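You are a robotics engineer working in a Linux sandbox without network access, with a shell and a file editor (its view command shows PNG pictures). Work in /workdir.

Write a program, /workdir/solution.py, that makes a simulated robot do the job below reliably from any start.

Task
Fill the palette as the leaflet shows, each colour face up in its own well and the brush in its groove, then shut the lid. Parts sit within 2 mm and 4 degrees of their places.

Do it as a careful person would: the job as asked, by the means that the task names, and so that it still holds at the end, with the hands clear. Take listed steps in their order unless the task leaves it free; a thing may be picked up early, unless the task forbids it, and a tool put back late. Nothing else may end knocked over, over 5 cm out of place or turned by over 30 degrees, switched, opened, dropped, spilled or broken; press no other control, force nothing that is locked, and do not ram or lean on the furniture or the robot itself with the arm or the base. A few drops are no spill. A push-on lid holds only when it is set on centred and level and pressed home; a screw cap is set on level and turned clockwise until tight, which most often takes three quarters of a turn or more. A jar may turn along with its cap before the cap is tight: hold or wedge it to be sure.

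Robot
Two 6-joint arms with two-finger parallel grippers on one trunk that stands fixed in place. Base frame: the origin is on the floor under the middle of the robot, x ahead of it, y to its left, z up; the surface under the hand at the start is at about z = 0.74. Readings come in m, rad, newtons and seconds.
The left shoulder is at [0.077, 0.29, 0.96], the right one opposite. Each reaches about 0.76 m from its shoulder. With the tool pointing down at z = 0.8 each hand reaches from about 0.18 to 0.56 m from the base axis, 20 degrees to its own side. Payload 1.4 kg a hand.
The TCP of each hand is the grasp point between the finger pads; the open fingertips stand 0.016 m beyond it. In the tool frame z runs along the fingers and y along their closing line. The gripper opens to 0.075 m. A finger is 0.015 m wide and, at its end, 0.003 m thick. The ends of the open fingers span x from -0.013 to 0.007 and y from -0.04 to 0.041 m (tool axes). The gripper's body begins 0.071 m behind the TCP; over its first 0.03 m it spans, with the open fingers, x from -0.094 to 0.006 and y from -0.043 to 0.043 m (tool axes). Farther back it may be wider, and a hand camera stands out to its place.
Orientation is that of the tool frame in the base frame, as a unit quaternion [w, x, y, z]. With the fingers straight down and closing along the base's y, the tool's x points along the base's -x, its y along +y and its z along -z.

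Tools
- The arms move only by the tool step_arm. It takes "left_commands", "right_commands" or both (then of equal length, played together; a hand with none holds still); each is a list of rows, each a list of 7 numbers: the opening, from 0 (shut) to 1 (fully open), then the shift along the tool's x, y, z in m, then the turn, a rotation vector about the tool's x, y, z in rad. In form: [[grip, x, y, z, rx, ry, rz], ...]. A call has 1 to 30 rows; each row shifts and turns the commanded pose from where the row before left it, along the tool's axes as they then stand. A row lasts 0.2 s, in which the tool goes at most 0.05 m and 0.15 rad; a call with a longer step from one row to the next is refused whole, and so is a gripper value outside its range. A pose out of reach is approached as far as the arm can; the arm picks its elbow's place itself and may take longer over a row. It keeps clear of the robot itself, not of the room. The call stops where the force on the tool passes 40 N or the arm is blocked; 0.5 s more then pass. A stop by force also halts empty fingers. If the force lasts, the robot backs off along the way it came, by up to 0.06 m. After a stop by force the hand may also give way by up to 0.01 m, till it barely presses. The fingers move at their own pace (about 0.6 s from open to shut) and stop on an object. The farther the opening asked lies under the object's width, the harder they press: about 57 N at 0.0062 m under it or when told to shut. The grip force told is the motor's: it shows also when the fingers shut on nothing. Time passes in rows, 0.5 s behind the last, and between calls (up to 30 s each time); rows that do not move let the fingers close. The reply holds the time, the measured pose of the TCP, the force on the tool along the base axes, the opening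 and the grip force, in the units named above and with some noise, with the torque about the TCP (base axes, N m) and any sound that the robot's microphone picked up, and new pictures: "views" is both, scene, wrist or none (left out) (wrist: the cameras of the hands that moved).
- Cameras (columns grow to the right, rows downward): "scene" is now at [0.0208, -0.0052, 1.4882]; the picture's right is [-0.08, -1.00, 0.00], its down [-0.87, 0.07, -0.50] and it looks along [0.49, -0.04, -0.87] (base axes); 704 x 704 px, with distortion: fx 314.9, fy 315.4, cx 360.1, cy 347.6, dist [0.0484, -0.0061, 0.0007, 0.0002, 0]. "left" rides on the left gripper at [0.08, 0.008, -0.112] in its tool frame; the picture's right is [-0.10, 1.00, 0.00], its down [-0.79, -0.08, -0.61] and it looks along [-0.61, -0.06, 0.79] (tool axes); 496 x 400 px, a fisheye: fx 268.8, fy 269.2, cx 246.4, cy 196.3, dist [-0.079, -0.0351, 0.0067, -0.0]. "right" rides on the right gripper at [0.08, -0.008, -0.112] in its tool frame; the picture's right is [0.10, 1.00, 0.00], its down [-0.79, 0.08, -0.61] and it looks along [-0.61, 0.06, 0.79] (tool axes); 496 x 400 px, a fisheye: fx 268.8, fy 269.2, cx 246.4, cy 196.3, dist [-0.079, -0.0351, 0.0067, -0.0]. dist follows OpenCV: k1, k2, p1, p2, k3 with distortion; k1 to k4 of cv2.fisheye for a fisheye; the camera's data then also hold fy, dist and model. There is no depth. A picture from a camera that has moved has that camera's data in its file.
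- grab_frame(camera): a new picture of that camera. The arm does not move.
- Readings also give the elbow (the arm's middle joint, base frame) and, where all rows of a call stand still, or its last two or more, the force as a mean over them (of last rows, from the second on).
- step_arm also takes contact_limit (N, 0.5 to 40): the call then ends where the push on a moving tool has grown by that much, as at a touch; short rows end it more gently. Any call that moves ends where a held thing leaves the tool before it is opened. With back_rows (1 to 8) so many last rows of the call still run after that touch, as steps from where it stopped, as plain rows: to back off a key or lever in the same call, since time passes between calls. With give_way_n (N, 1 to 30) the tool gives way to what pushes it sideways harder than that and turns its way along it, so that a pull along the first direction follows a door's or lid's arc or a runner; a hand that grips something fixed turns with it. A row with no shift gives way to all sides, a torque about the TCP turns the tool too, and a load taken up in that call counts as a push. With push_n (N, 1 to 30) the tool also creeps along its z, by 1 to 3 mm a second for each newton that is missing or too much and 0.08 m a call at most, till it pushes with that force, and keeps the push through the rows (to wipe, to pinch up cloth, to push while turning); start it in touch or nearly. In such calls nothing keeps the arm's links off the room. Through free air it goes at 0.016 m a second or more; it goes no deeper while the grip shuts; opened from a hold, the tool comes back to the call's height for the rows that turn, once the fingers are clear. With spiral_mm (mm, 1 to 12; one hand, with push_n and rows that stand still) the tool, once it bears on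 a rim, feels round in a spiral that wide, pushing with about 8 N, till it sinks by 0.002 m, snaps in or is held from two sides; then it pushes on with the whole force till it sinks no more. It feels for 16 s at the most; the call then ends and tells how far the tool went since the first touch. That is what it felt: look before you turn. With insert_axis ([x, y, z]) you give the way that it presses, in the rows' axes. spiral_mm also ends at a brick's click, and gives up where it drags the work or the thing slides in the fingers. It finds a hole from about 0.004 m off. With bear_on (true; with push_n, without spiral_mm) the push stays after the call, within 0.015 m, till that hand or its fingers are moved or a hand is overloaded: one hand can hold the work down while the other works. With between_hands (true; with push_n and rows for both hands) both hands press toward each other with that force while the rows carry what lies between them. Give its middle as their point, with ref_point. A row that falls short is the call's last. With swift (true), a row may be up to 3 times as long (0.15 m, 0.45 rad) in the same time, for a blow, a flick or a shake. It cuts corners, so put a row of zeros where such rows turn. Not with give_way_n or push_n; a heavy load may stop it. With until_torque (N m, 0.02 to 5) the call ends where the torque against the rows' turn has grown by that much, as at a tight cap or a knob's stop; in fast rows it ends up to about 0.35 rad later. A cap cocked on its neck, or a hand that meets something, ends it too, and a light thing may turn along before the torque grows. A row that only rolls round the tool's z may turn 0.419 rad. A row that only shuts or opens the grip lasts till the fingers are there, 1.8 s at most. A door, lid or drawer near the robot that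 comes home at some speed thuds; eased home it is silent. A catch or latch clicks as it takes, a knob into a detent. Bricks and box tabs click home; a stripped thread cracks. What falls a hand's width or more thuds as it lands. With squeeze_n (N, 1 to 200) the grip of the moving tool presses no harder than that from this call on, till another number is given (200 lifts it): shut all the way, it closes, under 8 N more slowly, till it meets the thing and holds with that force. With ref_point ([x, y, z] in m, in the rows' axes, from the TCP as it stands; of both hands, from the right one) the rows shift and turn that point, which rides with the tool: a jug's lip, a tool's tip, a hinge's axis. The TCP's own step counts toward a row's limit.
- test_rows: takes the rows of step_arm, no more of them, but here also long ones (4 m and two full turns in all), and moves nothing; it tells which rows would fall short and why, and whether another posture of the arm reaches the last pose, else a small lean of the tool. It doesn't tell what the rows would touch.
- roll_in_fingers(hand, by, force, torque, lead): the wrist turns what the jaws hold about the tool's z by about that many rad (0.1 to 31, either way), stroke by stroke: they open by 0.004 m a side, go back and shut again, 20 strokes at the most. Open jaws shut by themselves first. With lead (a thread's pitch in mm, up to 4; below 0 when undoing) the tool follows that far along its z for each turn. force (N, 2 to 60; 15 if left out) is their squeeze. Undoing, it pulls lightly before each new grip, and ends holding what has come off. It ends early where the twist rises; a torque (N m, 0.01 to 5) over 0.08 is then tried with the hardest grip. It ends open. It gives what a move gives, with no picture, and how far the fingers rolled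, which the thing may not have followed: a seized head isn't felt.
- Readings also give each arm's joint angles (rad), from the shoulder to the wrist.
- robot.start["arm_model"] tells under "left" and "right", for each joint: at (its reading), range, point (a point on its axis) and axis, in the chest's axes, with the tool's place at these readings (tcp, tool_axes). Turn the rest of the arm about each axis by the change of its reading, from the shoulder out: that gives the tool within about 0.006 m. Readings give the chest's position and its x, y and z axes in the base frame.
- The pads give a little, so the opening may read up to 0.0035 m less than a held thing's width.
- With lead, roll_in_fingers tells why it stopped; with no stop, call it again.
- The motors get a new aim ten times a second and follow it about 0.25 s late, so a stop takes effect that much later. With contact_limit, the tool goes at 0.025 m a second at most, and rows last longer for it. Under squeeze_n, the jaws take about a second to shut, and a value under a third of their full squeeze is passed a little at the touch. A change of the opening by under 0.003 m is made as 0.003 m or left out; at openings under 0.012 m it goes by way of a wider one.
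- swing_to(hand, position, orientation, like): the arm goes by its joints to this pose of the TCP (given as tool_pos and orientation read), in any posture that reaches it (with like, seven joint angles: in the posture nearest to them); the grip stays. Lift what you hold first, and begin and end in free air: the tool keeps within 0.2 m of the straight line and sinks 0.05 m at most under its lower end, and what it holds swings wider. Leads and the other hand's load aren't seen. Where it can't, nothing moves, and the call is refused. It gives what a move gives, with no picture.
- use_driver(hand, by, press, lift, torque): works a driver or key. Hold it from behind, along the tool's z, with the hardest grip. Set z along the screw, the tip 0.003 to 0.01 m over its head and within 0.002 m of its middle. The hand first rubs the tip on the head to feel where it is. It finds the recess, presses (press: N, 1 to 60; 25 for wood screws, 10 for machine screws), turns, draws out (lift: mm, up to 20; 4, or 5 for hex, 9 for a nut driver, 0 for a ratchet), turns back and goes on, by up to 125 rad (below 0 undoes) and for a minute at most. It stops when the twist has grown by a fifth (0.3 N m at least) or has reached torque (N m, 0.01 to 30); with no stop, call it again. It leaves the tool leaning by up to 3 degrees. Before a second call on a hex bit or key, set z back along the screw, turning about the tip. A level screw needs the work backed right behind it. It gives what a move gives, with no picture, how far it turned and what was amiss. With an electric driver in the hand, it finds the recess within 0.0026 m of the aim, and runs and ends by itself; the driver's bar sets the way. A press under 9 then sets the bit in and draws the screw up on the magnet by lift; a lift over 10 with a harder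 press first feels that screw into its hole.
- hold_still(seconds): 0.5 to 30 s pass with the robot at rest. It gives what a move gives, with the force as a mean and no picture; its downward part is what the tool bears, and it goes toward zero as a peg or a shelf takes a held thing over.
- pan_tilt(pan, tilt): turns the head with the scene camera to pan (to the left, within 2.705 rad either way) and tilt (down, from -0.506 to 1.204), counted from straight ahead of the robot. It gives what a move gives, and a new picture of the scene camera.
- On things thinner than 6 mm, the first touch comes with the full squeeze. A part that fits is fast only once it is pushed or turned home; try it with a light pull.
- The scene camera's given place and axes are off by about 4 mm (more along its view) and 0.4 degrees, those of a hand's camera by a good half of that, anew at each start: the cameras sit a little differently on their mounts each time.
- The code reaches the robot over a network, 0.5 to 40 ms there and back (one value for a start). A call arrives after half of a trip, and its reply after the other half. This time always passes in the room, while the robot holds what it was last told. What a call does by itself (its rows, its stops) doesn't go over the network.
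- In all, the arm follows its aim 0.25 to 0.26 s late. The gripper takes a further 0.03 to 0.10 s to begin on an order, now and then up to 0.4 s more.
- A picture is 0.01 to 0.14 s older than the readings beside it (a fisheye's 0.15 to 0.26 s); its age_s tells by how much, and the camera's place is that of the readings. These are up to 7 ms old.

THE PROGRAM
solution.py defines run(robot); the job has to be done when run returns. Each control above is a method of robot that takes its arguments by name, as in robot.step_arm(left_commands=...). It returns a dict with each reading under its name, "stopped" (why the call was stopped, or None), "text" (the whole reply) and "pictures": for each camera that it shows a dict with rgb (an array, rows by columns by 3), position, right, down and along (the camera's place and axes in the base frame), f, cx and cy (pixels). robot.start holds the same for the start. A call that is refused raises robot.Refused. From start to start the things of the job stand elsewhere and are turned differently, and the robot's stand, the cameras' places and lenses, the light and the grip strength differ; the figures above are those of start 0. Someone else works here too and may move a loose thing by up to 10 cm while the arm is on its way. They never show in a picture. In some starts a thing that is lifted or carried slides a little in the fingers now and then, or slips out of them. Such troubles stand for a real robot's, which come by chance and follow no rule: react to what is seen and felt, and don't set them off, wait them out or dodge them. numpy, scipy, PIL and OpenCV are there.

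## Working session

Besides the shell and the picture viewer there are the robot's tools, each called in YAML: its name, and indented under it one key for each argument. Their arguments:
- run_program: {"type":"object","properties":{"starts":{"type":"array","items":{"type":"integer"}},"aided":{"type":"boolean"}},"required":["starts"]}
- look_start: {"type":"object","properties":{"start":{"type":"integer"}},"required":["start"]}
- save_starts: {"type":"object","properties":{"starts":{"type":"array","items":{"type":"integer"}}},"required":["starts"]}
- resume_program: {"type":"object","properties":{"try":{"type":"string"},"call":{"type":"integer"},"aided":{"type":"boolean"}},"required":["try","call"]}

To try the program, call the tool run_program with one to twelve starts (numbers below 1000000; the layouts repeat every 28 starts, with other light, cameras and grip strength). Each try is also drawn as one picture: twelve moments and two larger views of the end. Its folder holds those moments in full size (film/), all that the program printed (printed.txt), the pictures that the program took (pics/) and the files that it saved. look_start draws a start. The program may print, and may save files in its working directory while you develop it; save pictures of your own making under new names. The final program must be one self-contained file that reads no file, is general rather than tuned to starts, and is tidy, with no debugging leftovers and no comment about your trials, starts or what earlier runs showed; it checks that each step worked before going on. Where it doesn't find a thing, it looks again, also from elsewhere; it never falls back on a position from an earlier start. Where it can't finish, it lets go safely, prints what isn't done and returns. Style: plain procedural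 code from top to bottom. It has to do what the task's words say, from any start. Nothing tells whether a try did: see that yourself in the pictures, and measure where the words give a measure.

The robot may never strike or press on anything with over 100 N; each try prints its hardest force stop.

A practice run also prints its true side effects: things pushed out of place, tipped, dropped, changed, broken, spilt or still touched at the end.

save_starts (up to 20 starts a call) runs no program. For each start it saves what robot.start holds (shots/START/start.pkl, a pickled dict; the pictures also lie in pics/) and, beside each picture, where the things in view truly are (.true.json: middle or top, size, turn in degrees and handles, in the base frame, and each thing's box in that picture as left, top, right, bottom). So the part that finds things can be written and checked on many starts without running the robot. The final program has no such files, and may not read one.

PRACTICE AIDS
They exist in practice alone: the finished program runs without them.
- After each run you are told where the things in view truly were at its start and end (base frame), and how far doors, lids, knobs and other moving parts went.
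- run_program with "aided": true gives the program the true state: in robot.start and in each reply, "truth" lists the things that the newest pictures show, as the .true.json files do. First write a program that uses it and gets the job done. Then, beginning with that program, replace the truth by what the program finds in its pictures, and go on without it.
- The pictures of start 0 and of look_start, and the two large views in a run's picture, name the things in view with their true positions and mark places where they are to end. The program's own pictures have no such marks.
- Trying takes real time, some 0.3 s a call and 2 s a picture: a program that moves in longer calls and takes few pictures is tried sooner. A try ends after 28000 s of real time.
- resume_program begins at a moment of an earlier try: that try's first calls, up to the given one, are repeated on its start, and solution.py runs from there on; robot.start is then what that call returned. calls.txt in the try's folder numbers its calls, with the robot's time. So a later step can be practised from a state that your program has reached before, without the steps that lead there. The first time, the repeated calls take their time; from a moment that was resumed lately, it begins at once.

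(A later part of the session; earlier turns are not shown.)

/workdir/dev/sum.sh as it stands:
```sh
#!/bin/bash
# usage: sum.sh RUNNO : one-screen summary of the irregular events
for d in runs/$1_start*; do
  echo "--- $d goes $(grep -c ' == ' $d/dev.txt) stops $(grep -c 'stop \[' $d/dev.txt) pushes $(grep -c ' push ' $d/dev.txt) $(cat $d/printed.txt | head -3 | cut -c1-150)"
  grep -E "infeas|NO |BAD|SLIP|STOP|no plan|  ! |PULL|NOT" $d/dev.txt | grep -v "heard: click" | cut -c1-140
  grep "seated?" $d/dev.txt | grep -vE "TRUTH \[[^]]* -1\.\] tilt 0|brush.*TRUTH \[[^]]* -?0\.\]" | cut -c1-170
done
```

run_program:
  starts: [140,141,144,145,146,147,154,158,159,163,165,167]
  aided: true

```text
start 140: the program ran to its end; ended at 966 s after 838 calls; force stops 0; side effects: none; picture: runs/025_start140/film.png
truly, at the start (base frame, m): palette case middle [0.453, -0.021, 0.745], turned -41.0 degrees; round colour pan middle [0.416, 0.305, 0.748], turned -92.0 degrees; round colour pan middle [0.482, -0.284, 0.748], turned -84.0 degrees; round colour pan middle [0.482, 0.235, 0.748], turned -92.0 degrees; round colour pan middle [0.412, 0.169, 0.748], turned -92.0 degrees; round colour pan middle [0.414, 0.237, 0.748], turned -92.0 degrees; round colour pan middle [0.484, 0.303, 0.748], turned -92.0 degrees; round colour pan middle [0.475, -0.217, 0.748], turned -84.0 degrees; round colour pan middle [0.48, 0.167, 0.748], turned -92.0 degrees; oblong powder pan middle [0.424, -0.393, 0.748], turned -84.0 degrees; oblong powder pan middle [0.491, -0.371, 0.748], turned -84.0 degrees; double-ended brush middle [0.41, -0.266, 0.756], turned -84.0 degrees; pan and brush tray middle [0.45, -0.305, 0.748], turned -84.0 degrees; palette lid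 middle [0.513, 0.048, 0.81], turned to 108.7 degrees (shut 0.0, open 108.0); face cloth middle [0.496, 0.466, 0.758], its own corners [[0.594, 0.554, 0.756], [0.405, 0.555, 0.747], [0.396, 0.403, 0.747], [0.594, 0.376, 0.751]], 39% lying open; face cloth tray middle [0.495, 0.465, 0.76], turned -90.0 degrees
truly, at the end (base frame, m): palette case middle [0.454, -0.022, 0.745], turned -41.0 degrees; round colour pan middle [0.409, 0.065, 0.75], turned -172.0 degrees; round colour pan middle [0.439, 0.039, 0.75], turned -26.0 degrees; round colour pan middle [0.469, 0.012, 0.75], turned 97.0 degrees; round colour pan middle [0.5, -0.015, 0.75], turned 122.0 degrees; round colour pan middle [0.382, 0.034, 0.75], turned -142.0 degrees; round colour pan middle [0.413, 0.009, 0.75], turned 157.0 degrees; round colour pan middle [0.442, -0.019, 0.75], turned -52.0 degrees; round colour pan middle [0.473, -0.045, 0.75], turned -145.0 degrees; oblong powder pan middle [0.539, -0.05, 0.75], turned -42.0 degrees; oblong powder pan middle [0.514, -0.08, 0.75], turned -42.0 degrees; double-ended brush middle [0.427, -0.054, 0.751], turned 140.0 degrees; face cloth middle [0.496, 0.466, 0.758], its own corners [[0.594, 0.554, 0.756], [0.405, 0.555, 0.747], [0.396, 0.403, 0.747], [0.594, 0.376, 0.751]], 39% lying open; face cloth tray middle [0.495, 0.465, 0.76], turned -90.0 degrees; pan and brush tray middle [0.45, -0.305, 0.748], turned -84.0 degrees; pressed pan tray middle [0.448, 0.236, 0.745], turned -92.0 degrees
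truly, parts that move: palette lid turns from 0 (shut) to 108 (open) degrees: 108.7 at the start, -0 to 109.5 on the way, -0 at the end

start 141: the program ran to its end; ended at 858 s after 722 calls; force stops 0; side effects: none; picture: runs/025_start141/film.png
truly, at the start (base frame, m): palette case middle [0.466, -0.015, 0.745], turned -85.0 degrees; round colour pan middle [0.418, 0.297, 0.748], turned -88.0 degrees; round colour pan middle [0.497, -0.292, 0.748], turned -90.0 degrees; round colour pan middle [0.488, 0.231, 0.748], turned -88.0 degrees; round colour pan middle [0.423, 0.161, 0.748], turned -88.0 degrees; round colour pan middle [0.42, 0.229, 0.748], turned -88.0 degrees; round colour pan middle [0.486, 0.299, 0.748], turned -88.0 degrees; round colour pan middle [0.497, -0.225, 0.748], turned -90.0 degrees; round colour pan middle [0.491, 0.163, 0.748], turned -88.0 degrees; oblong powder pan middle [0.428, -0.395, 0.748], turned -90.0 degrees; oblong powder pan middle [0.497, -0.38, 0.748], turned -90.0 degrees; double-ended brush middle [0.427, -0.267, 0.756], turned -90.0 degrees; face cloth middle [0.496, 0.466, 0.758], its own corners [[0.594, 0.554, 0.756], [0.405, 0.555, 0.747], [0.396, 0.403, 0.747], [0.594, 0.376, 0.751]], 39% lying open; palette lid middle [0.557, -0.007, 0.81], turned to 108.4 degrees (shut 0.0, open 108.0); face cloth tray middle [0.495, 0.465, 0.76], turned -90.0 degrees; pan and brush tray middle [0.463, -0.31, 0.748], turned -90.0 degrees
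truly, at the end (base frame, m): palette case middle [0.467, -0.016, 0.745], turned -85.0 degrees; round colour pan middle [0.493, 0.078, 0.75], turned 130.0 degrees; round colour pan middle [0.497, 0.037, 0.75], turned -84.0 degrees; round colour pan middle [0.501, -0.003, 0.75], turned -103.0 degrees; round colour pan middle [0.504, -0.041, 0.75], turned -119.0 degrees; round colour pan middle [0.453, 0.075, 0.75], turned 146.0 degrees; round colour pan middle [0.457, 0.034, 0.75], turned 126.0 degrees; round colour pan middle [0.461, -0.005, 0.75], turned -64.0 degrees; round colour pan middle [0.465, -0.045, 0.75], turned 160.0 degrees; oblong powder pan middle [0.508, -0.095, 0.75], turned -85.0 degrees; oblong powder pan middle [0.469, -0.099, 0.75], turned 95.0 degrees; double-ended brush middle [0.425, -0.019, 0.751], turned -86.0 degrees; face cloth middle [0.496, 0.466, 0.758], its own corners [[0.594, 0.554, 0.756], [0.405, 0.555, 0.747], [0.396, 0.403, 0.747], [0.594, 0.376, 0.751]], 39% lying open; face cloth tray middle [0.495, 0.465, 0.76], turned -90.0 degrees; pan and brush tray middle [0.462, -0.31, 0.748], turned -90.0 degrees; pressed pan tray middle [0.454, 0.23, 0.745], turned -88.0 degrees
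truly, parts that move: palette lid turns from 0 (shut) to 108 (open) degrees: 108.4 at the start, -0 to 109.1 on the way, -0 at the end

start 144: the program ran to its end; ended at 1286 s after 935 calls; force stops 0; side effects: none; picture: runs/025_start144/film.png
truly, at the start (base frame, m): palette case middle [0.549, -0.081, 0.745], turned -82.0 degrees; round colour pan middle [0.471, 0.254, 0.748], turned -86.0 degrees; round colour pan middle [0.554, -0.337, 0.748], turned -90.0 degrees; round colour pan middle [0.543, 0.19, 0.748], turned -86.0 degrees; round colour pan middle [0.48, 0.118, 0.748], turned -86.0 degrees; round colour pan middle [0.476, 0.186, 0.748], turned -86.0 degrees; round colour pan middle [0.539, 0.258, 0.748], turned -86.0 degrees; round colour pan middle [0.558, -0.254, 0.748], turned -109.0 degrees; round colour pan middle [0.548, 0.123, 0.748], turned -86.0 degrees; oblong powder pan middle [0.485, -0.44, 0.748], turned -90.0 degrees; oblong powder pan middle [0.554, -0.425, 0.748], turned -90.0 degrees; double-ended brush middle [0.484, -0.312, 0.756], turned -90.0 degrees; pan and brush tray middle [0.52, -0.355, 0.748], turned -90.0 degrees; palette lid middle [0.639, -0.068, 0.81], turned to 108.7 degrees (shut 0.0, open 108.0); face cloth middle [0.546, 0.416, 0.758], its own corners [[0.644, 0.504, 0.756], [0.455, 0.505, 0.747], [0.446, 0.353, 0.747], [0.644, 0.326, 0.751]], 39% lying open; face cloth tray middle [0.545, 0.415, 0.76], turned -90.0 degrees
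truly, at the end (base frame, m): palette case middle [0.507, -0.084, 0.745], turned -83.0 degrees; round colour pan middle [0.53, 0.01, 0.75], turned -89.0 degrees; round colour pan middle [0.535, -0.03, 0.75], turned -71.0 degrees; round colour pan middle [0.54, -0.068, 0.75], turned 50.0 degrees; round colour pan middle [0.545, -0.109, 0.75], turned 49.0 degrees; round colour pan middle [0.49, 0.005, 0.75], turned -120.0 degrees; round colour pan middle [0.495, -0.034, 0.75], turned 155.0 degrees; round colour pan middle [0.5, -0.074, 0.75], turned 111.0 degrees; round colour pan middle [0.505, -0.113, 0.75], turned -151.0 degrees; oblong powder pan middle [0.552, -0.162, 0.75], turned -83.0 degrees; oblong powder pan middle [0.511, -0.167, 0.75], turned -83.0 degrees; double-ended brush middle [0.466, -0.089, 0.751], turned -83.0 degrees; pan and brush tray middle [0.52, -0.355, 0.748], turned -90.0 degrees; face cloth middle [0.546, 0.416, 0.758], its own corners [[0.644, 0.504, 0.756], [0.455, 0.505, 0.747], [0.446, 0.353, 0.747], [0.644, 0.326, 0.751]], 39% lying open; face cloth tray middle [0.545, 0.415, 0.76], turned -90.0 degrees; pressed pan tray middle [0.51, 0.188, 0.745], turned -86.0 degrees
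truly, parts that move: palette lid turns from 0 (shut) to 108 (open) degrees: 108.7 at the start, 108.7 to 110 on the way, 110 at the end
Not done: cream, shutting the lid

start 145: the program crashed; ended at 942 s after 759 calls; force stops 0; side effects: none; picture: runs/025_start145/film.png
truly, at the start (base frame, m): palette case middle [0.416, -0.126, 0.745], turned -142.0 degrees; round colour pan middle [0.44, 0.206, 0.748], turned -93.0 degrees; round colour pan middle [0.506, -0.397, 0.748], turned -90.0 degrees; round colour pan middle [0.505, 0.135, 0.748], turned -93.0 degrees; round colour pan middle [0.433, 0.07, 0.748], turned -93.0 degrees; round colour pan middle [0.437, 0.138, 0.748], turned -93.0 degrees; round colour pan middle [0.508, 0.203, 0.748], turned -93.0 degrees; round colour pan middle [0.506, -0.33, 0.748], turned -90.0 degrees; round colour pan middle [0.501, 0.067, 0.748], turned -93.0 degrees; oblong powder pan middle [0.437, -0.5, 0.748], turned -90.0 degrees; oblong powder pan middle [0.506, -0.485, 0.748], turned -90.0 degrees; double-ended brush middle [0.436, -0.372, 0.756], turned -90.0 degrees; palette lid middle [0.472, -0.198, 0.81], turned to 108.7 degrees (shut 0.0, open 108.0); pan and brush tray middle [0.472, -0.415, 0.748], turned -90.0 degrees; face cloth middle [0.496, 0.366, 0.758], its own corners [[0.594, 0.454, 0.756], [0.405, 0.455, 0.747], [0.396, 0.303, 0.747], [0.594, 0.276, 0.751]], 39% lying open; face cloth tray middle [0.495, 0.365, 0.76], turned -90.0 degrees
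truly, at the end (base frame, m): palette case middle [0.416, -0.126, 0.745], turned -142.0 degrees; round colour pan middle [0.509, -0.098, 0.75], turned -95.0 degrees; round colour pan middle [0.477, -0.123, 0.75], turned -38.0 degrees; round colour pan middle [0.446, -0.147, 0.75], turned -148.0 degrees; round colour pan middle [0.414, -0.171, 0.75], turned -147.0 degrees; round colour pan middle [0.485, -0.066, 0.75], turned -124.0 degrees; round colour pan middle [0.454, -0.091, 0.75], turned -75.0 degrees; round colour pan middle [0.421, -0.115, 0.75], turned 53.0 degrees; round colour pan middle [0.39, -0.14, 0.75], turned 129.0 degrees; oblong powder pan middle [0.372, -0.205, 0.75], turned -142.0 degrees; oblong powder pan middle [0.348, -0.174, 0.75], turned 38.0 degrees; double-ended brush middle [0.392, -0.093, 0.751], turned -142.0 degrees; pan and brush tray middle [0.472, -0.415, 0.748], turned -90.0 degrees; face cloth middle [0.496, 0.366, 0.758], its own corners [[0.594, 0.454, 0.756], [0.405, 0.455, 0.747], [0.396, 0.303, 0.747], [0.594, 0.276, 0.751]], 39% lying open; face cloth tray middle [0.495, 0.365, 0.76], turned -90.0 degrees; palette lid middle [0.472, -0.198, 0.81], turned to 109.3 degrees (shut 0.0, open 108.0)
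truly, parts that move: palette lid turns from 0 (shut) to 108 (open) degrees: 108.7 at the start, 108.7 to 109.3 on the way, 109.3 at the end
Traceback (most recent call last):
  File "solution.py", line 1741, in run
    try: _run(robot)  #DEV
         ~~~~^^^^^^^
  File "solution.py", line 1696, in run
    filled = fill(job)
  File "solution.py", line 1674, in fill
    transfer(job, part)
    ~~~~~~~~^^^^^^^^^^^
  File "solution.py", line 1606, in transfer
    found = survey(job, part)
  File "solution.py", line 1109, in survey
    if part.failed and np.linalg.norm(pose[:2, 3] - part.pose[:2, 3]) > 0.02:
                                                    ~~~~~~~~~^^^^^^^
TypeError: 'NoneType' object is not subscriptable

start 146: the program ran to its end; ended at 835 s after 721 calls; force stops 0; side effects: none; picture: runs/025_start146/film.png
truly, at the start (base frame, m): palette case middle [0.451, 0.071, 0.745], turned -78.0 degrees; round colour pan middle [0.417, 0.387, 0.748], turned -89.0 degrees; round colour pan middle [0.494, -0.195, 0.748], turned -86.0 degrees; round colour pan middle [0.486, 0.32, 0.748], turned -89.0 degrees; round colour pan middle [0.419, 0.251, 0.748], turned -89.0 degrees; round colour pan middle [0.418, 0.319, 0.748], turned -89.0 degrees; round colour pan middle [0.485, 0.388, 0.748], turned -89.0 degrees; round colour pan middle [0.49, -0.128, 0.748], turned -86.0 degrees; round colour pan middle [0.487, 0.252, 0.748], turned -89.0 degrees; oblong powder pan middle [0.432, -0.302, 0.748], turned -86.0 degrees; oblong powder pan middle [0.5, -0.282, 0.748], turned -86.0 degrees; double-ended brush middle [0.423, -0.174, 0.756], turned -86.0 degrees; pressed pan tray middle [0.452, 0.319, 0.745], turned -89.0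 degrees; pan and brush tray middle [0.461, -0.215, 0.748], turned -86.0 degrees; palette lid middle [0.54, 0.09, 0.81], turned to 108.7 degrees (shut 0.0, open 108.0); face cloth middle [0.496, 0.566, 0.758], its own corners [[0.594, 0.654, 0.756], [0.405, 0.655, 0.747], [0.396, 0.503, 0.747], [0.594, 0.476, 0.751]], 39% lying open
truly, at the end (base frame, m): palette case middle [0.451, 0.071, 0.745], turned -78.0 degrees; round colour pan middle [0.466, 0.167, 0.75], turned 145.0 degrees; round colour pan middle [0.474, 0.129, 0.75], turned -44.0 degrees; round colour pan middle [0.484, 0.089, 0.75], turned -89.0 degrees; round colour pan middle [0.491, 0.05, 0.75], turned -91.0 degrees; round colour pan middle [0.428, 0.159, 0.75], turned -163.0 degrees; round colour pan middle [0.436, 0.12, 0.75], turned -163.0 degrees; round colour pan middle [0.444, 0.081, 0.75], turned -9.0 degrees; round colour pan middle [0.451, 0.042, 0.75], turned 90.0 degrees; oblong powder pan middle [0.502, -0.002, 0.75], turned -77.0 degrees; oblong powder pan middle [0.464, -0.011, 0.75], turned -78.0 degrees; double-ended brush middle [0.41, 0.061, 0.751], turned -78.0 degrees; pressed pan tray middle [0.452, 0.32, 0.745], turned -89.0 degrees; face cloth middle [0.496, 0.566, 0.758], its own corners [[0.594, 0.654, 0.756], [0.405, 0.655, 0.747], [0.396, 0.503, 0.747], [0.594, 0.476, 0.751]], 39% lying open; face cloth tray middle [0.495, 0.565, 0.76], turned -90.0 degrees; pan and brush tray middle [0.461, -0.215, 0.748], turned -86.0 degrees
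truly, parts that move: palette lid turns from 0 (shut) to 108 (open) degrees: 108.7 at the start, -0 to 109.2 on the way, -0 at the end

start 147: the program ran to its end; ended at 828 s after 688 calls; force stops 0; side effects: none; picture: runs/025_start147/film.png
truly, at the start (base frame, m): palette case middle [0.482, -0.014, 0.745], turned -85.0 degrees; round colour pan middle [0.418, 0.309, 0.748], turned -86.0 degrees; round colour pan middle [0.492, -0.306, 0.748], turned -85.0 degrees; round colour pan middle [0.491, 0.246, 0.748], turned -86.0 degrees; round colour pan middle [0.428, 0.173, 0.748], turned -86.0 degrees; round colour pan middle [0.423, 0.241, 0.748], turned -86.0 degrees; round colour pan middle [0.486, 0.314, 0.748], turned -86.0 degrees; round colour pan middle [0.45, -0.228, 0.748], turned 96.0 degrees; round colour pan middle [0.496, 0.178, 0.748], turned -86.0 degrees; oblong powder pan middle [0.433, -0.415, 0.748], turned -85.0 degrees; oblong powder pan middle [0.5, -0.393, 0.748], turned -85.0 degrees; double-ended brush middle [0.42, -0.287, 0.756], turned -85.0 degrees; pressed pan tray middle [0.457, 0.244, 0.745], turned -86.0 degrees; palette lid middle [0.572, -0.006, 0.81], turned to 108.4 degrees (shut 0.0, open 108.0); pan and brush tray middle [0.46, -0.327, 0.748], turned -85.0 degrees; face cloth middle [0.496, 0.466, 0.758], its own corners [[0.594, 0.554, 0.756], [0.405, 0.555, 0.747], [0.396, 0.403, 0.747], [0.594, 0.376, 0.751]], 39% lying open
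truly, at the end (base frame, m): palette case middle [0.482, -0.014, 0.745], turned -85.0 degrees; round colour pan middle [0.509, 0.08, 0.75], turned 158.0 degrees; round colour pan middle [0.513, 0.039, 0.75], turned -76.0 degrees; round colour pan middle [0.516, 0.0, 0.75], turned -88.0 degrees; round colour pan middle [0.52, -0.039, 0.75], turned -85.0 degrees; round colour pan middle [0.47, 0.076, 0.75], turned 153.0 degrees; round colour pan middle [0.472, 0.037, 0.75], turned 150.0 degrees; round colour pan middle [0.476, -0.003, 0.75], turned -104.0 degrees; round colour pan middle [0.479, -0.043, 0.75], turned -153.0 degrees; oblong powder pan middle [0.523, -0.093, 0.75], turned -85.0 degrees; oblong powder pan middle [0.484, -0.097, 0.75], turned 94.0 degrees; double-ended brush middle [0.439, -0.018, 0.751], turned -85.0 degrees; face cloth middle [0.496, 0.466, 0.758], its own corners [[0.594, 0.554, 0.756], [0.405, 0.555, 0.747], [0.396, 0.403, 0.747], [0.594, 0.376, 0.751]], 39% lying open; face cloth tray middle [0.495, 0.465, 0.76], turned -90.0 degrees; pan and brush tray middle [0.46, -0.327, 0.748], turned -85.0 degrees; pressed pan tray middle [0.457, 0.243, 0.745], turned -86.0 degrees
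truly, parts that move: palette lid turns from 0 (shut) to 108 (open) degrees: 108.4 at the start, -0 to 108.9 on the way, -0 at the end

start 154: the program ran to its end; ended at 786 s after 684 calls; force stops 0; side effects: none; picture: runs/025_start154/film.png
truly, at the start (base frame, m): palette case middle [0.449, -0.025, 0.745], turned -115.0 degrees; round colour pan middle [0.436, 0.298, 0.748], turned -90.0 degrees; round colour pan middle [0.504, -0.287, 0.748], turned -90.0 degrees; round colour pan middle [0.504, 0.23, 0.748], turned -90.0 degrees; round colour pan middle [0.436, 0.162, 0.748], turned -90.0 degrees; round colour pan middle [0.436, 0.23, 0.748], turned -90.0 degrees; round colour pan middle [0.504, 0.298, 0.748], turned -90.0 degrees; round colour pan middle [0.504, -0.22, 0.748], turned -90.0 degrees; round colour pan middle [0.504, 0.162, 0.748], turned -90.0 degrees; oblong powder pan middle [0.435, -0.39, 0.748], turned -90.0 degrees; oblong powder pan middle [0.504, -0.375, 0.748], turned -90.0 degrees; double-ended brush middle [0.434, -0.262, 0.756], turned -90.0 degrees; palette lid middle [0.532, -0.064, 0.81], turned to 108.7 degrees (shut 0.0, open 108.0); face cloth middle [0.496, 0.466, 0.758], its own corners [[0.594, 0.554, 0.756], [0.405, 0.555, 0.747], [0.396, 0.403, 0.747], [0.594, 0.376, 0.751]], 39% lying open; pan and brush tray middle [0.47, -0.305, 0.748], turned -90.0 degrees; face cloth tray middle [0.495, 0.465, 0.76], turned -90.0 degrees
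truly, at the end (base frame, m): palette case middle [0.449, -0.025, 0.745], turned -115.0 degrees; round colour pan middle [0.52, 0.043, 0.75], turned -111.0 degrees; round colour pan middle [0.503, 0.005, 0.75], turned -104.0 degrees; round colour pan middle [0.486, -0.03, 0.75], turned -128.0 degrees; round colour pan middle [0.469, -0.067, 0.75], turned -106.0 degrees; round colour pan middle [0.484, 0.059, 0.75], turned -32.0 degrees; round colour pan middle [0.466, 0.023, 0.75], turned -108.0 degrees; round colour pan middle [0.449, -0.014, 0.75], turned 40.0 degrees; round colour pan middle [0.432, -0.05, 0.75], turned 49.0 degrees; oblong powder pan middle [0.446, -0.115, 0.75], turned -115.0 degrees; oblong powder pan middle [0.41, -0.098, 0.75], turned -115.0 degrees; double-ended brush middle [0.413, -0.007, 0.751], turned 65.0 degrees; face cloth middle [0.496, 0.466, 0.758], its own corners [[0.594, 0.554, 0.756], [0.405, 0.555, 0.747], [0.396, 0.403, 0.747], [0.594, 0.376, 0.751]], 39% lying open; face cloth tray middle [0.495, 0.465, 0.76], turned -90.0 degrees; pan and brush tray middle [0.47, -0.305, 0.748], turned -90.0 degrees; pressed pan tray middle [0.47, 0.23, 0.745], turned -90.0 degrees
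truly, parts that move: palette lid turns from 0 (shut) to 108 (open) degrees: 108.7 at the start, -0 to 109.5 on the way, -0 at the end

start 158: the program ran to its end; ended at 847 s after 714 calls; force stops 0; side effects: none; picture: runs/025_start158/film.png
truly, at the start (base frame, m): palette case middle [0.471, -0.069, 0.745], turned -138.0 degrees; round colour pan middle [0.421, 0.243, 0.748], turned -87.0 degrees; round colour pan middle [0.504, -0.337, 0.748], turned -90.0 degrees; round colour pan middle [0.493, 0.179, 0.748], turned -87.0 degrees; round colour pan middle [0.429, 0.107, 0.748], turned -87.0 degrees; round colour pan middle [0.425, 0.175, 0.748], turned -87.0 degrees; round colour pan middle [0.489, 0.247, 0.748], turned -87.0 degrees; round colour pan middle [0.483, -0.272, 0.748], turned -132.0 degrees; round colour pan middle [0.497, 0.111, 0.748], turned -87.0 degrees; oblong powder pan middle [0.435, -0.44, 0.748], turned -90.0 degrees; oblong powder pan middle [0.504, -0.425, 0.748], turned -90.0 degrees; double-ended brush middle [0.434, -0.312, 0.756], turned -90.0 degrees; palette lid middle [0.531, -0.138, 0.81], turned to 108.7 degrees (shut 0.0, open 108.0); pressed pan tray middle [0.459, 0.177, 0.745], turned -87.0 degrees; pan and brush tray middle [0.47, -0.355, 0.748], turned -90.0 degrees; face cloth middle [0.496, 0.416, 0.758], its own corners [[0.594, 0.504, 0.756], [0.405, 0.505, 0.747], [0.396, 0.353, 0.747], [0.594, 0.326, 0.751]], 39% lying open
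truly, at the end (base frame, m): palette case middle [0.471, -0.069, 0.745], turned -138.0 degrees; round colour pan middle [0.562, -0.035, 0.75], turned -136.0 degrees; round colour pan middle [0.532, -0.063, 0.75], turned -127.0 degrees; round colour pan middle [0.502, -0.089, 0.75], turned -134.0 degrees; round colour pan middle [0.472, -0.115, 0.75], turned -145.0 degrees; round colour pan middle [0.536, -0.006, 0.75], turned -119.0 degrees; round colour pan middle [0.506, -0.031, 0.75], turned -105.0 degrees; round colour pan middle [0.475, -0.059, 0.75], turned 9.0 degrees; round colour pan middle [0.446, -0.085, 0.75], turned 173.0 degrees; oblong powder pan middle [0.432, -0.15, 0.75], turned 42.0 degrees; oblong powder pan middle [0.405, -0.122, 0.75], turned 42.0 degrees; double-ended brush middle [0.444, -0.037, 0.751], turned -139.0 degrees; face cloth middle [0.496, 0.416, 0.758], its own corners [[0.594, 0.504, 0.756], [0.405, 0.505, 0.747], [0.396, 0.353, 0.747], [0.594, 0.326, 0.751]], 39% lying open; face cloth tray middle [0.495, 0.415, 0.76], turned -90.0 degrees; pan and brush tray middle [0.47, -0.355, 0.748], turned -90.0 degrees; pressed pan tray middle [0.459, 0.177, 0.745], turned -87.0 degrees
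truly, parts that move: palette lid turns from 0 (shut) to 108 (open) degrees: 108.7 at the start, -0 to 109.2 on the way, -0 at the end

start 159: the program ran to its end; ended at 1001 s after 805 calls; force stops 0; side effects: none; picture: runs/025_start159/film.png
truly, at the start (base frame, m): palette case middle [0.501, 0.029, 0.745], turned -131.0 degrees; round colour pan middle [0.477, 0.349, 0.748], turned -86.0 degrees; round colour pan middle [0.539, -0.247, 0.748], turned -88.0 degrees; round colour pan middle [0.55, 0.286, 0.748], turned -86.0 degrees; round colour pan middle [0.487, 0.213, 0.748], turned -86.0 degrees; round colour pan middle [0.482, 0.281, 0.748], turned -86.0 degrees; round colour pan middle [0.545, 0.353, 0.748], turned -86.0 degrees; round colour pan middle [0.537, -0.18, 0.748], turned -88.0 degrees; round colour pan middle [0.554, 0.218, 0.748], turned -86.0 degrees; oblong powder pan middle [0.474, -0.353, 0.748], turned -88.0 degrees; oblong powder pan middle [0.542, -0.335, 0.748], turned -88.0 degrees; double-ended brush middle [0.468, -0.225, 0.756], turned -88.0 degrees; palette lid middle [0.57, -0.031, 0.81], turned to 108.7 degrees (shut 0.0, open 108.0); pan and brush tray middle [0.506, -0.267, 0.748], turned -88.0 degrees; face cloth middle [0.546, 0.516, 0.758], its own corners [[0.644, 0.604, 0.756], [0.455, 0.605, 0.747], [0.446, 0.453, 0.747], [0.644, 0.426, 0.751]], 39% lying open; face cloth tray middle [0.545, 0.515, 0.76], turned -90.0 degrees
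truly, at the end (base frame, m): palette case middle [0.501, 0.029, 0.745], turned -131.0 degrees; round colour pan middle [0.588, 0.074, 0.75], turned -117.0 degrees; round colour pan middle [0.561, 0.044, 0.75], turned 106.0 degrees; round colour pan middle [0.534, 0.013, 0.75], turned -120.0 degrees; round colour pan middle [0.508, -0.017, 0.75], turned -134.0 degrees; round colour pan middle [0.558, 0.1, 0.75], turned 144.0 degrees; round colour pan middle [0.531, 0.07, 0.75], turned -129.0 degrees; round colour pan middle [0.504, 0.041, 0.75], turned -43.0 degrees; round colour pan middle [0.478, 0.01, 0.75], turned 95.0 degrees; oblong powder pan middle [0.472, -0.056, 0.75], turned -132.0 degrees; oblong powder pan middle [0.443, -0.03, 0.75], turned -131.0 degrees; double-ended brush middle [0.47, 0.058, 0.751], turned -131.0 degrees; face cloth middle [0.546, 0.516, 0.758], its own corners [[0.644, 0.604, 0.756], [0.455, 0.605, 0.747], [0.446, 0.453, 0.747], [0.644, 0.426, 0.751]], 39% lying open; face cloth tray middle [0.545, 0.515, 0.76], turned -90.0 degrees; pan and brush tray middle [0.506, -0.266, 0.748], turned -88.0 degrees; pressed pan tray middle [0.516, 0.283, 0.745], turned -86.0 degrees
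truly, parts that move: palette lid turns from 0 (shut) to 108 (open) degrees: 108.7 at the start, -0 to 109.6 on the way, -0 at the end

start 163: the program ran to its end; ended at 1757 s after 1389 calls; force stops 0; side effects: none; picture: runs/025_start163/film.png
truly, at the start (base frame, m): palette case middle [0.461, -0.022, 0.745], turned -60.0 degrees; round colour pan middle [0.436, 0.298, 0.748], turned -90.0 degrees; round colour pan middle [0.504, -0.287, 0.748], turned -90.0 degrees; round colour pan middle [0.504, 0.23, 0.748], turned -90.0 degrees; round colour pan middle [0.436, 0.162, 0.748], turned -90.0 degrees; round colour pan middle [0.436, 0.23, 0.748], turned -90.0 degrees; round colour pan middle [0.504, 0.298, 0.748], turned -90.0 degrees; round colour pan middle [0.513, -0.199, 0.748], turned -45.0 degrees; round colour pan middle [0.504, 0.162, 0.748], turned -90.0 degrees; oblong powder pan middle [0.435, -0.39, 0.748], turned -90.0 degrees; oblong powder pan middle [0.504, -0.375, 0.748], turned -90.0 degrees; double-ended brush middle [0.434, -0.262, 0.756], turned -90.0 degrees; pressed pan tray middle [0.47, 0.23, 0.745], turned -90.0 degrees; palette lid middle [0.54, 0.024, 0.81], turned to 108.7 degrees (shut 0.0, open 108.0); pan and brush tray middle [0.47, -0.305, 0.748], turned -90.0 degrees; face cloth middle [0.496, 0.466, 0.758], its own corners [[0.594, 0.554, 0.756], [0.405, 0.555, 0.747], [0.396, 0.403, 0.747], [0.594, 0.376, 0.751]], 39% lying open
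truly, at the end (base frame, m): palette case middle [0.462, -0.022, 0.745], turned -60.0 degrees; round colour pan middle [0.447, 0.074, 0.75], turned 175.0 degrees; round colour pan middle [0.467, 0.039, 0.75], turned -56.0 degrees; round colour pan middle [0.487, 0.005, 0.75], turned -61.0 degrees; round colour pan middle [0.507, -0.03, 0.75], turned -94.0 degrees; round colour pan middle [0.412, 0.054, 0.75], turned -162.0 degrees; round colour pan middle [0.432, 0.02, 0.75], turned -165.0 degrees; round colour pan middle [0.452, -0.015, 0.75], turned -20.0 degrees; round colour pan middle [0.472, -0.05, 0.75], turned -91.0 degrees; oblong powder pan middle [0.282, 0.094, 0.744], turned 58.0 degrees; oblong powder pan middle [0.499, -0.096, 0.75], turned -60.0 degrees; double-ended brush middle [0.434, -0.262, 0.756], turned -90.0 degrees; face cloth middle [0.496, 0.466, 0.758], its own corners [[0.594, 0.554, 0.756], [0.405, 0.555, 0.747], [0.396, 0.403, 0.747], [0.594, 0.376, 0.751]], 39% lying open; face cloth tray middle [0.495, 0.465, 0.76], turned -90.0 degrees; pan and brush tray middle [0.47, -0.305, 0.748], turned -90.0 degrees; pressed pan tray middle [0.47, 0.23, 0.745], turned -90.0 degrees
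truly, parts that move: palette lid turns from 0 (shut) to 108 (open) degrees: 108.7 at the start, 108.7 to 110 on the way, 110 at the end
Not done: cream, brush, shutting the lid

start 165: the program ran to its end; ended at 828 s after 730 calls; force stops 0; side effects: none; picture: runs/025_start165/film.png
truly, at the start (base frame, m): palette case middle [0.536, -0.03, 0.745], turned -60.0 degrees; round colour pan middle [0.436, 0.298, 0.748], turned -90.0 degrees; round colour pan middle [0.49, -0.297, 0.748], turned -93.0 degrees; round colour pan middle [0.504, 0.23, 0.748], turned -90.0 degrees; round colour pan middle [0.436, 0.162, 0.748], turned -90.0 degrees; round colour pan middle [0.436, 0.23, 0.748], turned -90.0 degrees; round colour pan middle [0.504, 0.298, 0.748], turned -90.0 degrees; round colour pan middle [0.493, -0.23, 0.748], turned -93.0 degrees; round colour pan middle [0.504, 0.162, 0.748], turned -90.0 degrees; oblong powder pan middle [0.416, -0.397, 0.748], turned -93.0 degrees; oblong powder pan middle [0.486, -0.385, 0.748], turned -93.0 degrees; double-ended brush middle [0.421, -0.269, 0.756], turned -93.0 degrees; pressed pan tray middle [0.47, 0.23, 0.745], turned -90.0 degrees; pan and brush tray middle [0.455, -0.314, 0.748], turned -93.0 degrees; palette lid middle [0.615, 0.016, 0.81], turned to 108.7 degrees (shut 0.0, open 108.0)
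truly, at the end (base frame, m): palette case middle [0.537, -0.032, 0.745], turned -60.0 degrees; round colour pan middle [0.521, 0.065, 0.75], turned -62.0 degrees; round colour pan middle [0.542, 0.031, 0.75], turned -64.0 degrees; round colour pan middle [0.563, -0.005, 0.75], turned -26.0 degrees; round colour pan middle [0.582, -0.039, 0.75], turned -109.0 degrees; round colour pan middle [0.487, 0.044, 0.75], turned -138.0 degrees; round colour pan middle [0.507, 0.01, 0.75], turned -149.0 degrees; round colour pan middle [0.527, -0.025, 0.75], turned -71.0 degrees; round colour pan middle [0.548, -0.059, 0.75], turned -140.0 degrees; oblong powder pan middle [0.609, -0.085, 0.75], turned -60.0 degrees; oblong powder pan middle [0.574, -0.106, 0.75], turned -60.0 degrees; double-ended brush middle [0.501, -0.051, 0.751], turned -60.0 degrees; face cloth middle [0.496, 0.466, 0.758], its own corners [[0.594, 0.554, 0.756], [0.405, 0.555, 0.747], [0.396, 0.403, 0.747], [0.594, 0.376, 0.751]], 39% lying open; face cloth tray middle [0.495, 0.465, 0.76], turned -90.0 degrees; pan and brush tray middle [0.455, -0.313, 0.748], turned -92.0 degrees; pressed pan tray middle [0.47, 0.23, 0.745], turned -90.0 degrees
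truly, parts that move: palette lid turns from 0 (shut) to 108 (open) degrees: 108.7 at the start, -0 to 109.4 on the way, -0 at the end

start 167: the program ran to its end; ended at 811 s after 700 calls; force stops 0; side effects: none; picture: runs/025_start167/film.png
truly, at the start (base frame, m): palette case middle [0.412, 0.043, 0.745], turned -15.0 degrees; round colour pan middle [0.421, 0.408, 0.748], turned -87.0 degrees; round colour pan middle [0.48, -0.184, 0.748], turned -84.0 degrees; round colour pan middle [0.492, 0.343, 0.748], turned -87.0 degrees; round colour pan middle [0.427, 0.272, 0.748], turned -87.0 degrees; round colour pan middle [0.424, 0.34, 0.748], turned -87.0 degrees; round colour pan middle [0.489, 0.411, 0.748], turned -87.0 degrees; round colour pan middle [0.446, -0.119, 0.748], turned -67.0 degrees; round colour pan middle [0.495, 0.275, 0.748], turned -87.0 degrees; oblong powder pan middle [0.423, -0.294, 0.748], turned -84.0 degrees; oblong powder pan middle [0.49, -0.271, 0.748], turned -84.0 degrees; double-ended brush middle [0.408, -0.167, 0.756], turned -84.0 degrees; palette lid middle [0.436, 0.131, 0.81], turned to 108.7 degrees (shut 0.0, open 108.0); pressed pan tray middle [0.458, 0.342, 0.745], turned -87.0 degrees; pan and brush tray middle [0.448, -0.205, 0.748], turned -84.0 degrees; face cloth middle [0.496, 0.566, 0.758], its own corners [[0.594, 0.654, 0.756], [0.405, 0.655, 0.747], [0.396, 0.503, 0.747], [0.594, 0.476, 0.751]], 39% lying open
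truly, at the end (base frame, m): palette case middle [0.413, 0.043, 0.745], turned -15.0 degrees; round colour pan middle [0.334, 0.1, 0.75], turned -128.0 degrees; round colour pan middle [0.373, 0.089, 0.75], turned -8.0 degrees; round colour pan middle [0.412, 0.079, 0.75], turned 109.0 degrees; round colour pan middle [0.45, 0.069, 0.75], turned 120.0 degrees; round colour pan middle [0.324, 0.061, 0.75], turned -101.0 degrees; round colour pan middle [0.362, 0.051, 0.75], turned -177.0 degrees; round colour pan middle [0.401, 0.04, 0.75], turned -89.0 degrees; round colour pan middle [0.44, 0.03, 0.75], turned -139.0 degrees; oblong powder pan middle [0.502, 0.055, 0.75], turned -16.0 degrees; oblong powder pan middle [0.492, 0.017, 0.75], turned -15.0 degrees; double-ended brush middle [0.402, 0.003, 0.751], turned 165.0 degrees; pressed pan tray middle [0.458, 0.342, 0.745], turned -87.0 degrees; face cloth middle [0.496, 0.566, 0.758], its own corners [[0.594, 0.654, 0.756], [0.405, 0.655, 0.747], [0.396, 0.503, 0.747], [0.594, 0.476, 0.751]], 39% lying open; face cloth tray middle [0.495, 0.565, 0.76], turned -90.0 degrees; pan and brush tray middle [0.449, -0.205, 0.748], turned -84.0 degrees
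truly, parts that move: palette lid turns from 0 (shut) to 108 (open) degrees: 108.7 at the start, -0 to 109.2 on the way, -0 at the end
```

```bash
cd /workdir; dev/sum.sh 025 | cut -c1-150 | awk 'NR<=45'; echo; echo 144; sed -n '/seated? brush/,$p' runs/025_start144/dev.txt | cut -c1-150 | head -24; echo 145; tail -6 runs/025_start145/dev.txt | cut -c1-150; echo 163; sed -n '/== cream/,$p' runs/025_start163/dev.txt | cut -c1-150 | head -40
```

```text
--- runs/025_start140 goes 14 stops 2 pushes 4 
#34    ! 169.8 left stopped in row 2 (left hand): the held thing left the tool; the commanded pose is now the measured one []
#34 SLIPPED OUT red [0.489 0.236 0.793]
#144 seated? yellow 1.00 [1.55 -1.57 1.62 | -9.1 0.1 0.2] pinned [ 2.61 -1.58] TRUTH [ 1. -4.  1.] tilt 11
--- runs/025_start141 goes 11 stops 0 pushes 4 
#146 seated? cream 1.00 [-0.25 1.24 1.45 | -11.5 -0.4 -1.2] pinned [-0.29  3.16] TRUTH [-1. -3.  1.] tilt 11
--- runs/025_start144 goes 17 stops 5 pushes 4 Not done: cream, shutting the lid
#7 PULL right 1.275122103858902 [9.00 -4.84 13.93 | -116.4 116.4 20.5]
#13 pick infeasible
#212 NOT IN WELL? cream
#216 no plan
#220 no plan
#224 no plan
#228 no plan
#232 no plan
#236 no plan
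#240 no plan
#244 no plan
#248 no plan
#252 no plan
#256 no plan
#260 no plan
#189 seated? cream 0.94 [4.89 0.84 2.65 | -1.2 -6.5 -0.1] pinned [4.81 3.76] TRUTH [ 5. -0.  1.] tilt 7
--- runs/025_start145 goes 16 stops 4 pushes 3 Traceback (most recent call last):
  File "<frozen runpy>", line 203, in _run_module_as_main
  File "<frozen runpy>", line 88, in _run_code
#184 NOT IN WELL? cream
#188 no plan
--- runs/025_start146 goes 13 stops 2 pushes 3 
--- runs/025_start147 goes 11 stops 0 pushes 4 
--- runs/025_start154 goes 11 stops 0 pushes 3 
--- runs/025_start158 goes 11 stops 0 pushes 5 
#143 seated? cream 0.98 [-0.60 -1.48 3.60 | -11.9 0.0 -0.2] pinned [-0.49 -2.91] TRUTH [ 0. -5.  1.] tilt 11
#147 seated? cream 0.97 [-0.60 -1.57 3.46 | -12.8 2.3 -1.0] pinned [-0.51 -2.97] TRUTH [ 0. -5.  1.] tilt 11
--- runs/025_start159 goes 14 stops 2 pushes 7 
#151 seated? cream 0.81 [-0.11 -5.05 1.85 | 4.3 0.2 1.1] pinned [-0.37 -3.04] TRUTH [ 0. -4.  1.] tilt 11
#153 seated? cream 0.99 [-0.31 -0.46 1.96 | -11.6 -0.5 -0.8] pinned [-0.6   1.62] TRUTH [ 0. -4.  1.] tilt 11
#155 seated? cream 1.00 [-0.04 -0.86 2.07 | -11.8 -0.1 -0.2] pinned [-0.34  1.44] TRUTH [ 0. -4.  1.] tilt 11
#157 seated? cream 0.96 [-0.12 -1.60 2.87 | -12.2 -0.2 -0.3] pinned [-0.52  1.45] TRUTH [ 0. -4.  1.] tilt 11
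#159 seated? cream 0.98 [-0.25 -0.57 1.85 | -11.2 -0.1 -0.1] pinned [-0.42  1.32] TRUTH [ 0. -4.  1.] tilt 11
--- runs/025_start163 goes 24 stops 2 pushes 30 Not done: cream, brush, shutting the lid
#198 entry infeasible
#245 entry infeasible
#347 entry infeasible
#160 seated? cream 0.98 [7.09 -4.41 5.38 | -1.0 -0.1 -2.7] pinned [6.92 1.84] TRUTH [ 7. -6.  4.] tilt 0

144
#211 seated? brush 0.90 [0.51 -0.21 -0.00 | 0.0 0.0 -0.4] eye [ -43. -132.  119.] 0.99 TRUTH [-0. -0.  0.] tilt 20
#212 NOT IN WELL? cream
#212 head cream 0.48 [0.468 0.008]
#213 head case 0.60
#213 head case 0.59
#214 head case 0.62
#214 head case 0.60
#215 head case 0.60
#215 head case 0.59
#216 head case 0.62
#216 head case 0.59
#216 no plan
#217 head case 0.60
#217 head case 0.59
#218 head case 0.62
#218 head case 0.59
#219 head case 0.59
#219 head case 0.58
#220 head case 0.62
#220 head case 0.58
#220 no plan
#221 head case 0.60
#221 head case 0.60
#222 head case 0.62
145
#188 no plan
#189 head case 0.65
#189 head case 0.59
#190 head case 0.66
#190 head case 0.60
#190 head cream 0.38 [ 0.466 -0.024]
163
#142 == cream right turn 1.6 lean 30  [4.5 0.  2.7]
#143 spot cream 0.93
#143 skew [-14.95 -11.61 -1.43 | 0.7 -3.0 2.1] aim [ 0.44 -0.41  0.79 -0.    0.52 -0.  ]
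#145 touch [-1.27 1.77 -0.88 | -0.5 -0.3 0.6] F 5.7 cmd [-1.8  0.7 -6.1]
#146 round [ 0.1  0.3 -1.9] [5, 3]
#147 round [-0.2 -0.8 -1.1] [3, 3]
#148 shut 0.0473 [0.41 3.56 2.14 | 0.4 0.5 -0.2] range -4.3
#149 FIT cream 0 [0.56 0.64 0.57]
#149 case skew [-8.77 0.27 -4.25 | -0.2 -2.6 2.7] 0.99 aim [ 0.53 -0.08  0.78  0.6   0.51 -0.05] cost 2.3
#150 FIT cream 0 [0.53 0.63 0.51]
#151 FIT cream 0 [0.63 0.64 0.64]
#151 case skew [-9.18 0.30 -4.45 | -0.3 -2.7 2.5] 0.98 aim [ 0.53 -0.08  0.78  0.6   0.51 -0.06] cost 2.3
#152 FIT cream 1 [0.37 0.73 0.49]
#153 FIT cream 2 [0.43 0.61 0.6 ]
#154 FIT cream 1 [0.52 0.68 0.43]
#155 FIT cream 1 [0.45 0.68 0.56]
#155 laid [-1.  0.  0.] [0. 1. 0.] [3.65 -4.16 1.06 | -0.3 0.2 -0.0] tip 0.5 range 14.4 share 0.93 room 21 [1, 10, 3]
#156 released TRUTH [13. -6.  4.] tilt 0
#157 swept (-8.7 0.2 -3.2|-1 0 -1) (-8.6 0.3 -3.0|-0 -0 1) (-8.1 0.1 -2.8|-0 -0 3) (-7.0 0.2 -2.6|-1 -0 5) (-7.3 0.9 -2.6|0 -1 6) (-7.1 1.4 -2.9|1 -2 
#158 push cream [0. 1. 0.] 4.0 cost 0.6 [ 0.52 -0.09  0.75  2.13 -0.04  0.01] askew 90
#159 spot case 0.65
#159 case share 0.65
#160 seated? cream 0.98 [7.09 -4.41 5.38 | -1.0 -0.1 -2.7] pinned [6.92 1.84] TRUTH [ 7. -6.  4.] tilt 0
#160 push cream [-1. -0. -0.] 7.1 cost 2.6 [ 0.55 -0.1   0.76  0.59  0.52 -0.06] askew -90
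#164 pushed (-16.5 0.2 0.7|0 -1 1) (-15.4 -1.0 1.1|1 0 0) (-14.1 0.0 -0.1|2 0 0) (-12.3 -0.2 -0.9|2 0 1) (-10.5 0.2 -0.8|2 0 2) (-8.0 -0.3 -1.1|2 0 3)
#165 seated? cream 0.94 [-0.25 -0.99 1.92 | -12.0 -0.5 -1.9] pinned [-0.4   1.33] TRUTH [-1. -5.  1.] tilt 11
#165 push cream [0. 1. 0.] 4.0 cost 0.6 [ 0.52 -0.09  0.76  2.13 -0.05  0.  ] askew 90
#166 spot case 0.64
#167 case share 0.59
#167 spot case 0.52
#167 case share 0.58
#168 case share 0.66
#168 spot case 0.61
#168 seated? cream 0.88 [-0.41 -1.49 1.74 | -10.3 -0.0 -2.2] pinned [-0.55  0.43] TRUTH [-1. -5.  1.] tilt 11
#168 push cream [0. 1. 0.] 4.0 cost 0.6 [ 0.52 -0.09  0.76  2.13 -0.05  0.  ] askew 90
#169 spot case 0.64
#170 case share 0.59
#170 spot case 0.50
#170 case share 0.60
#171 case share 0.61
```

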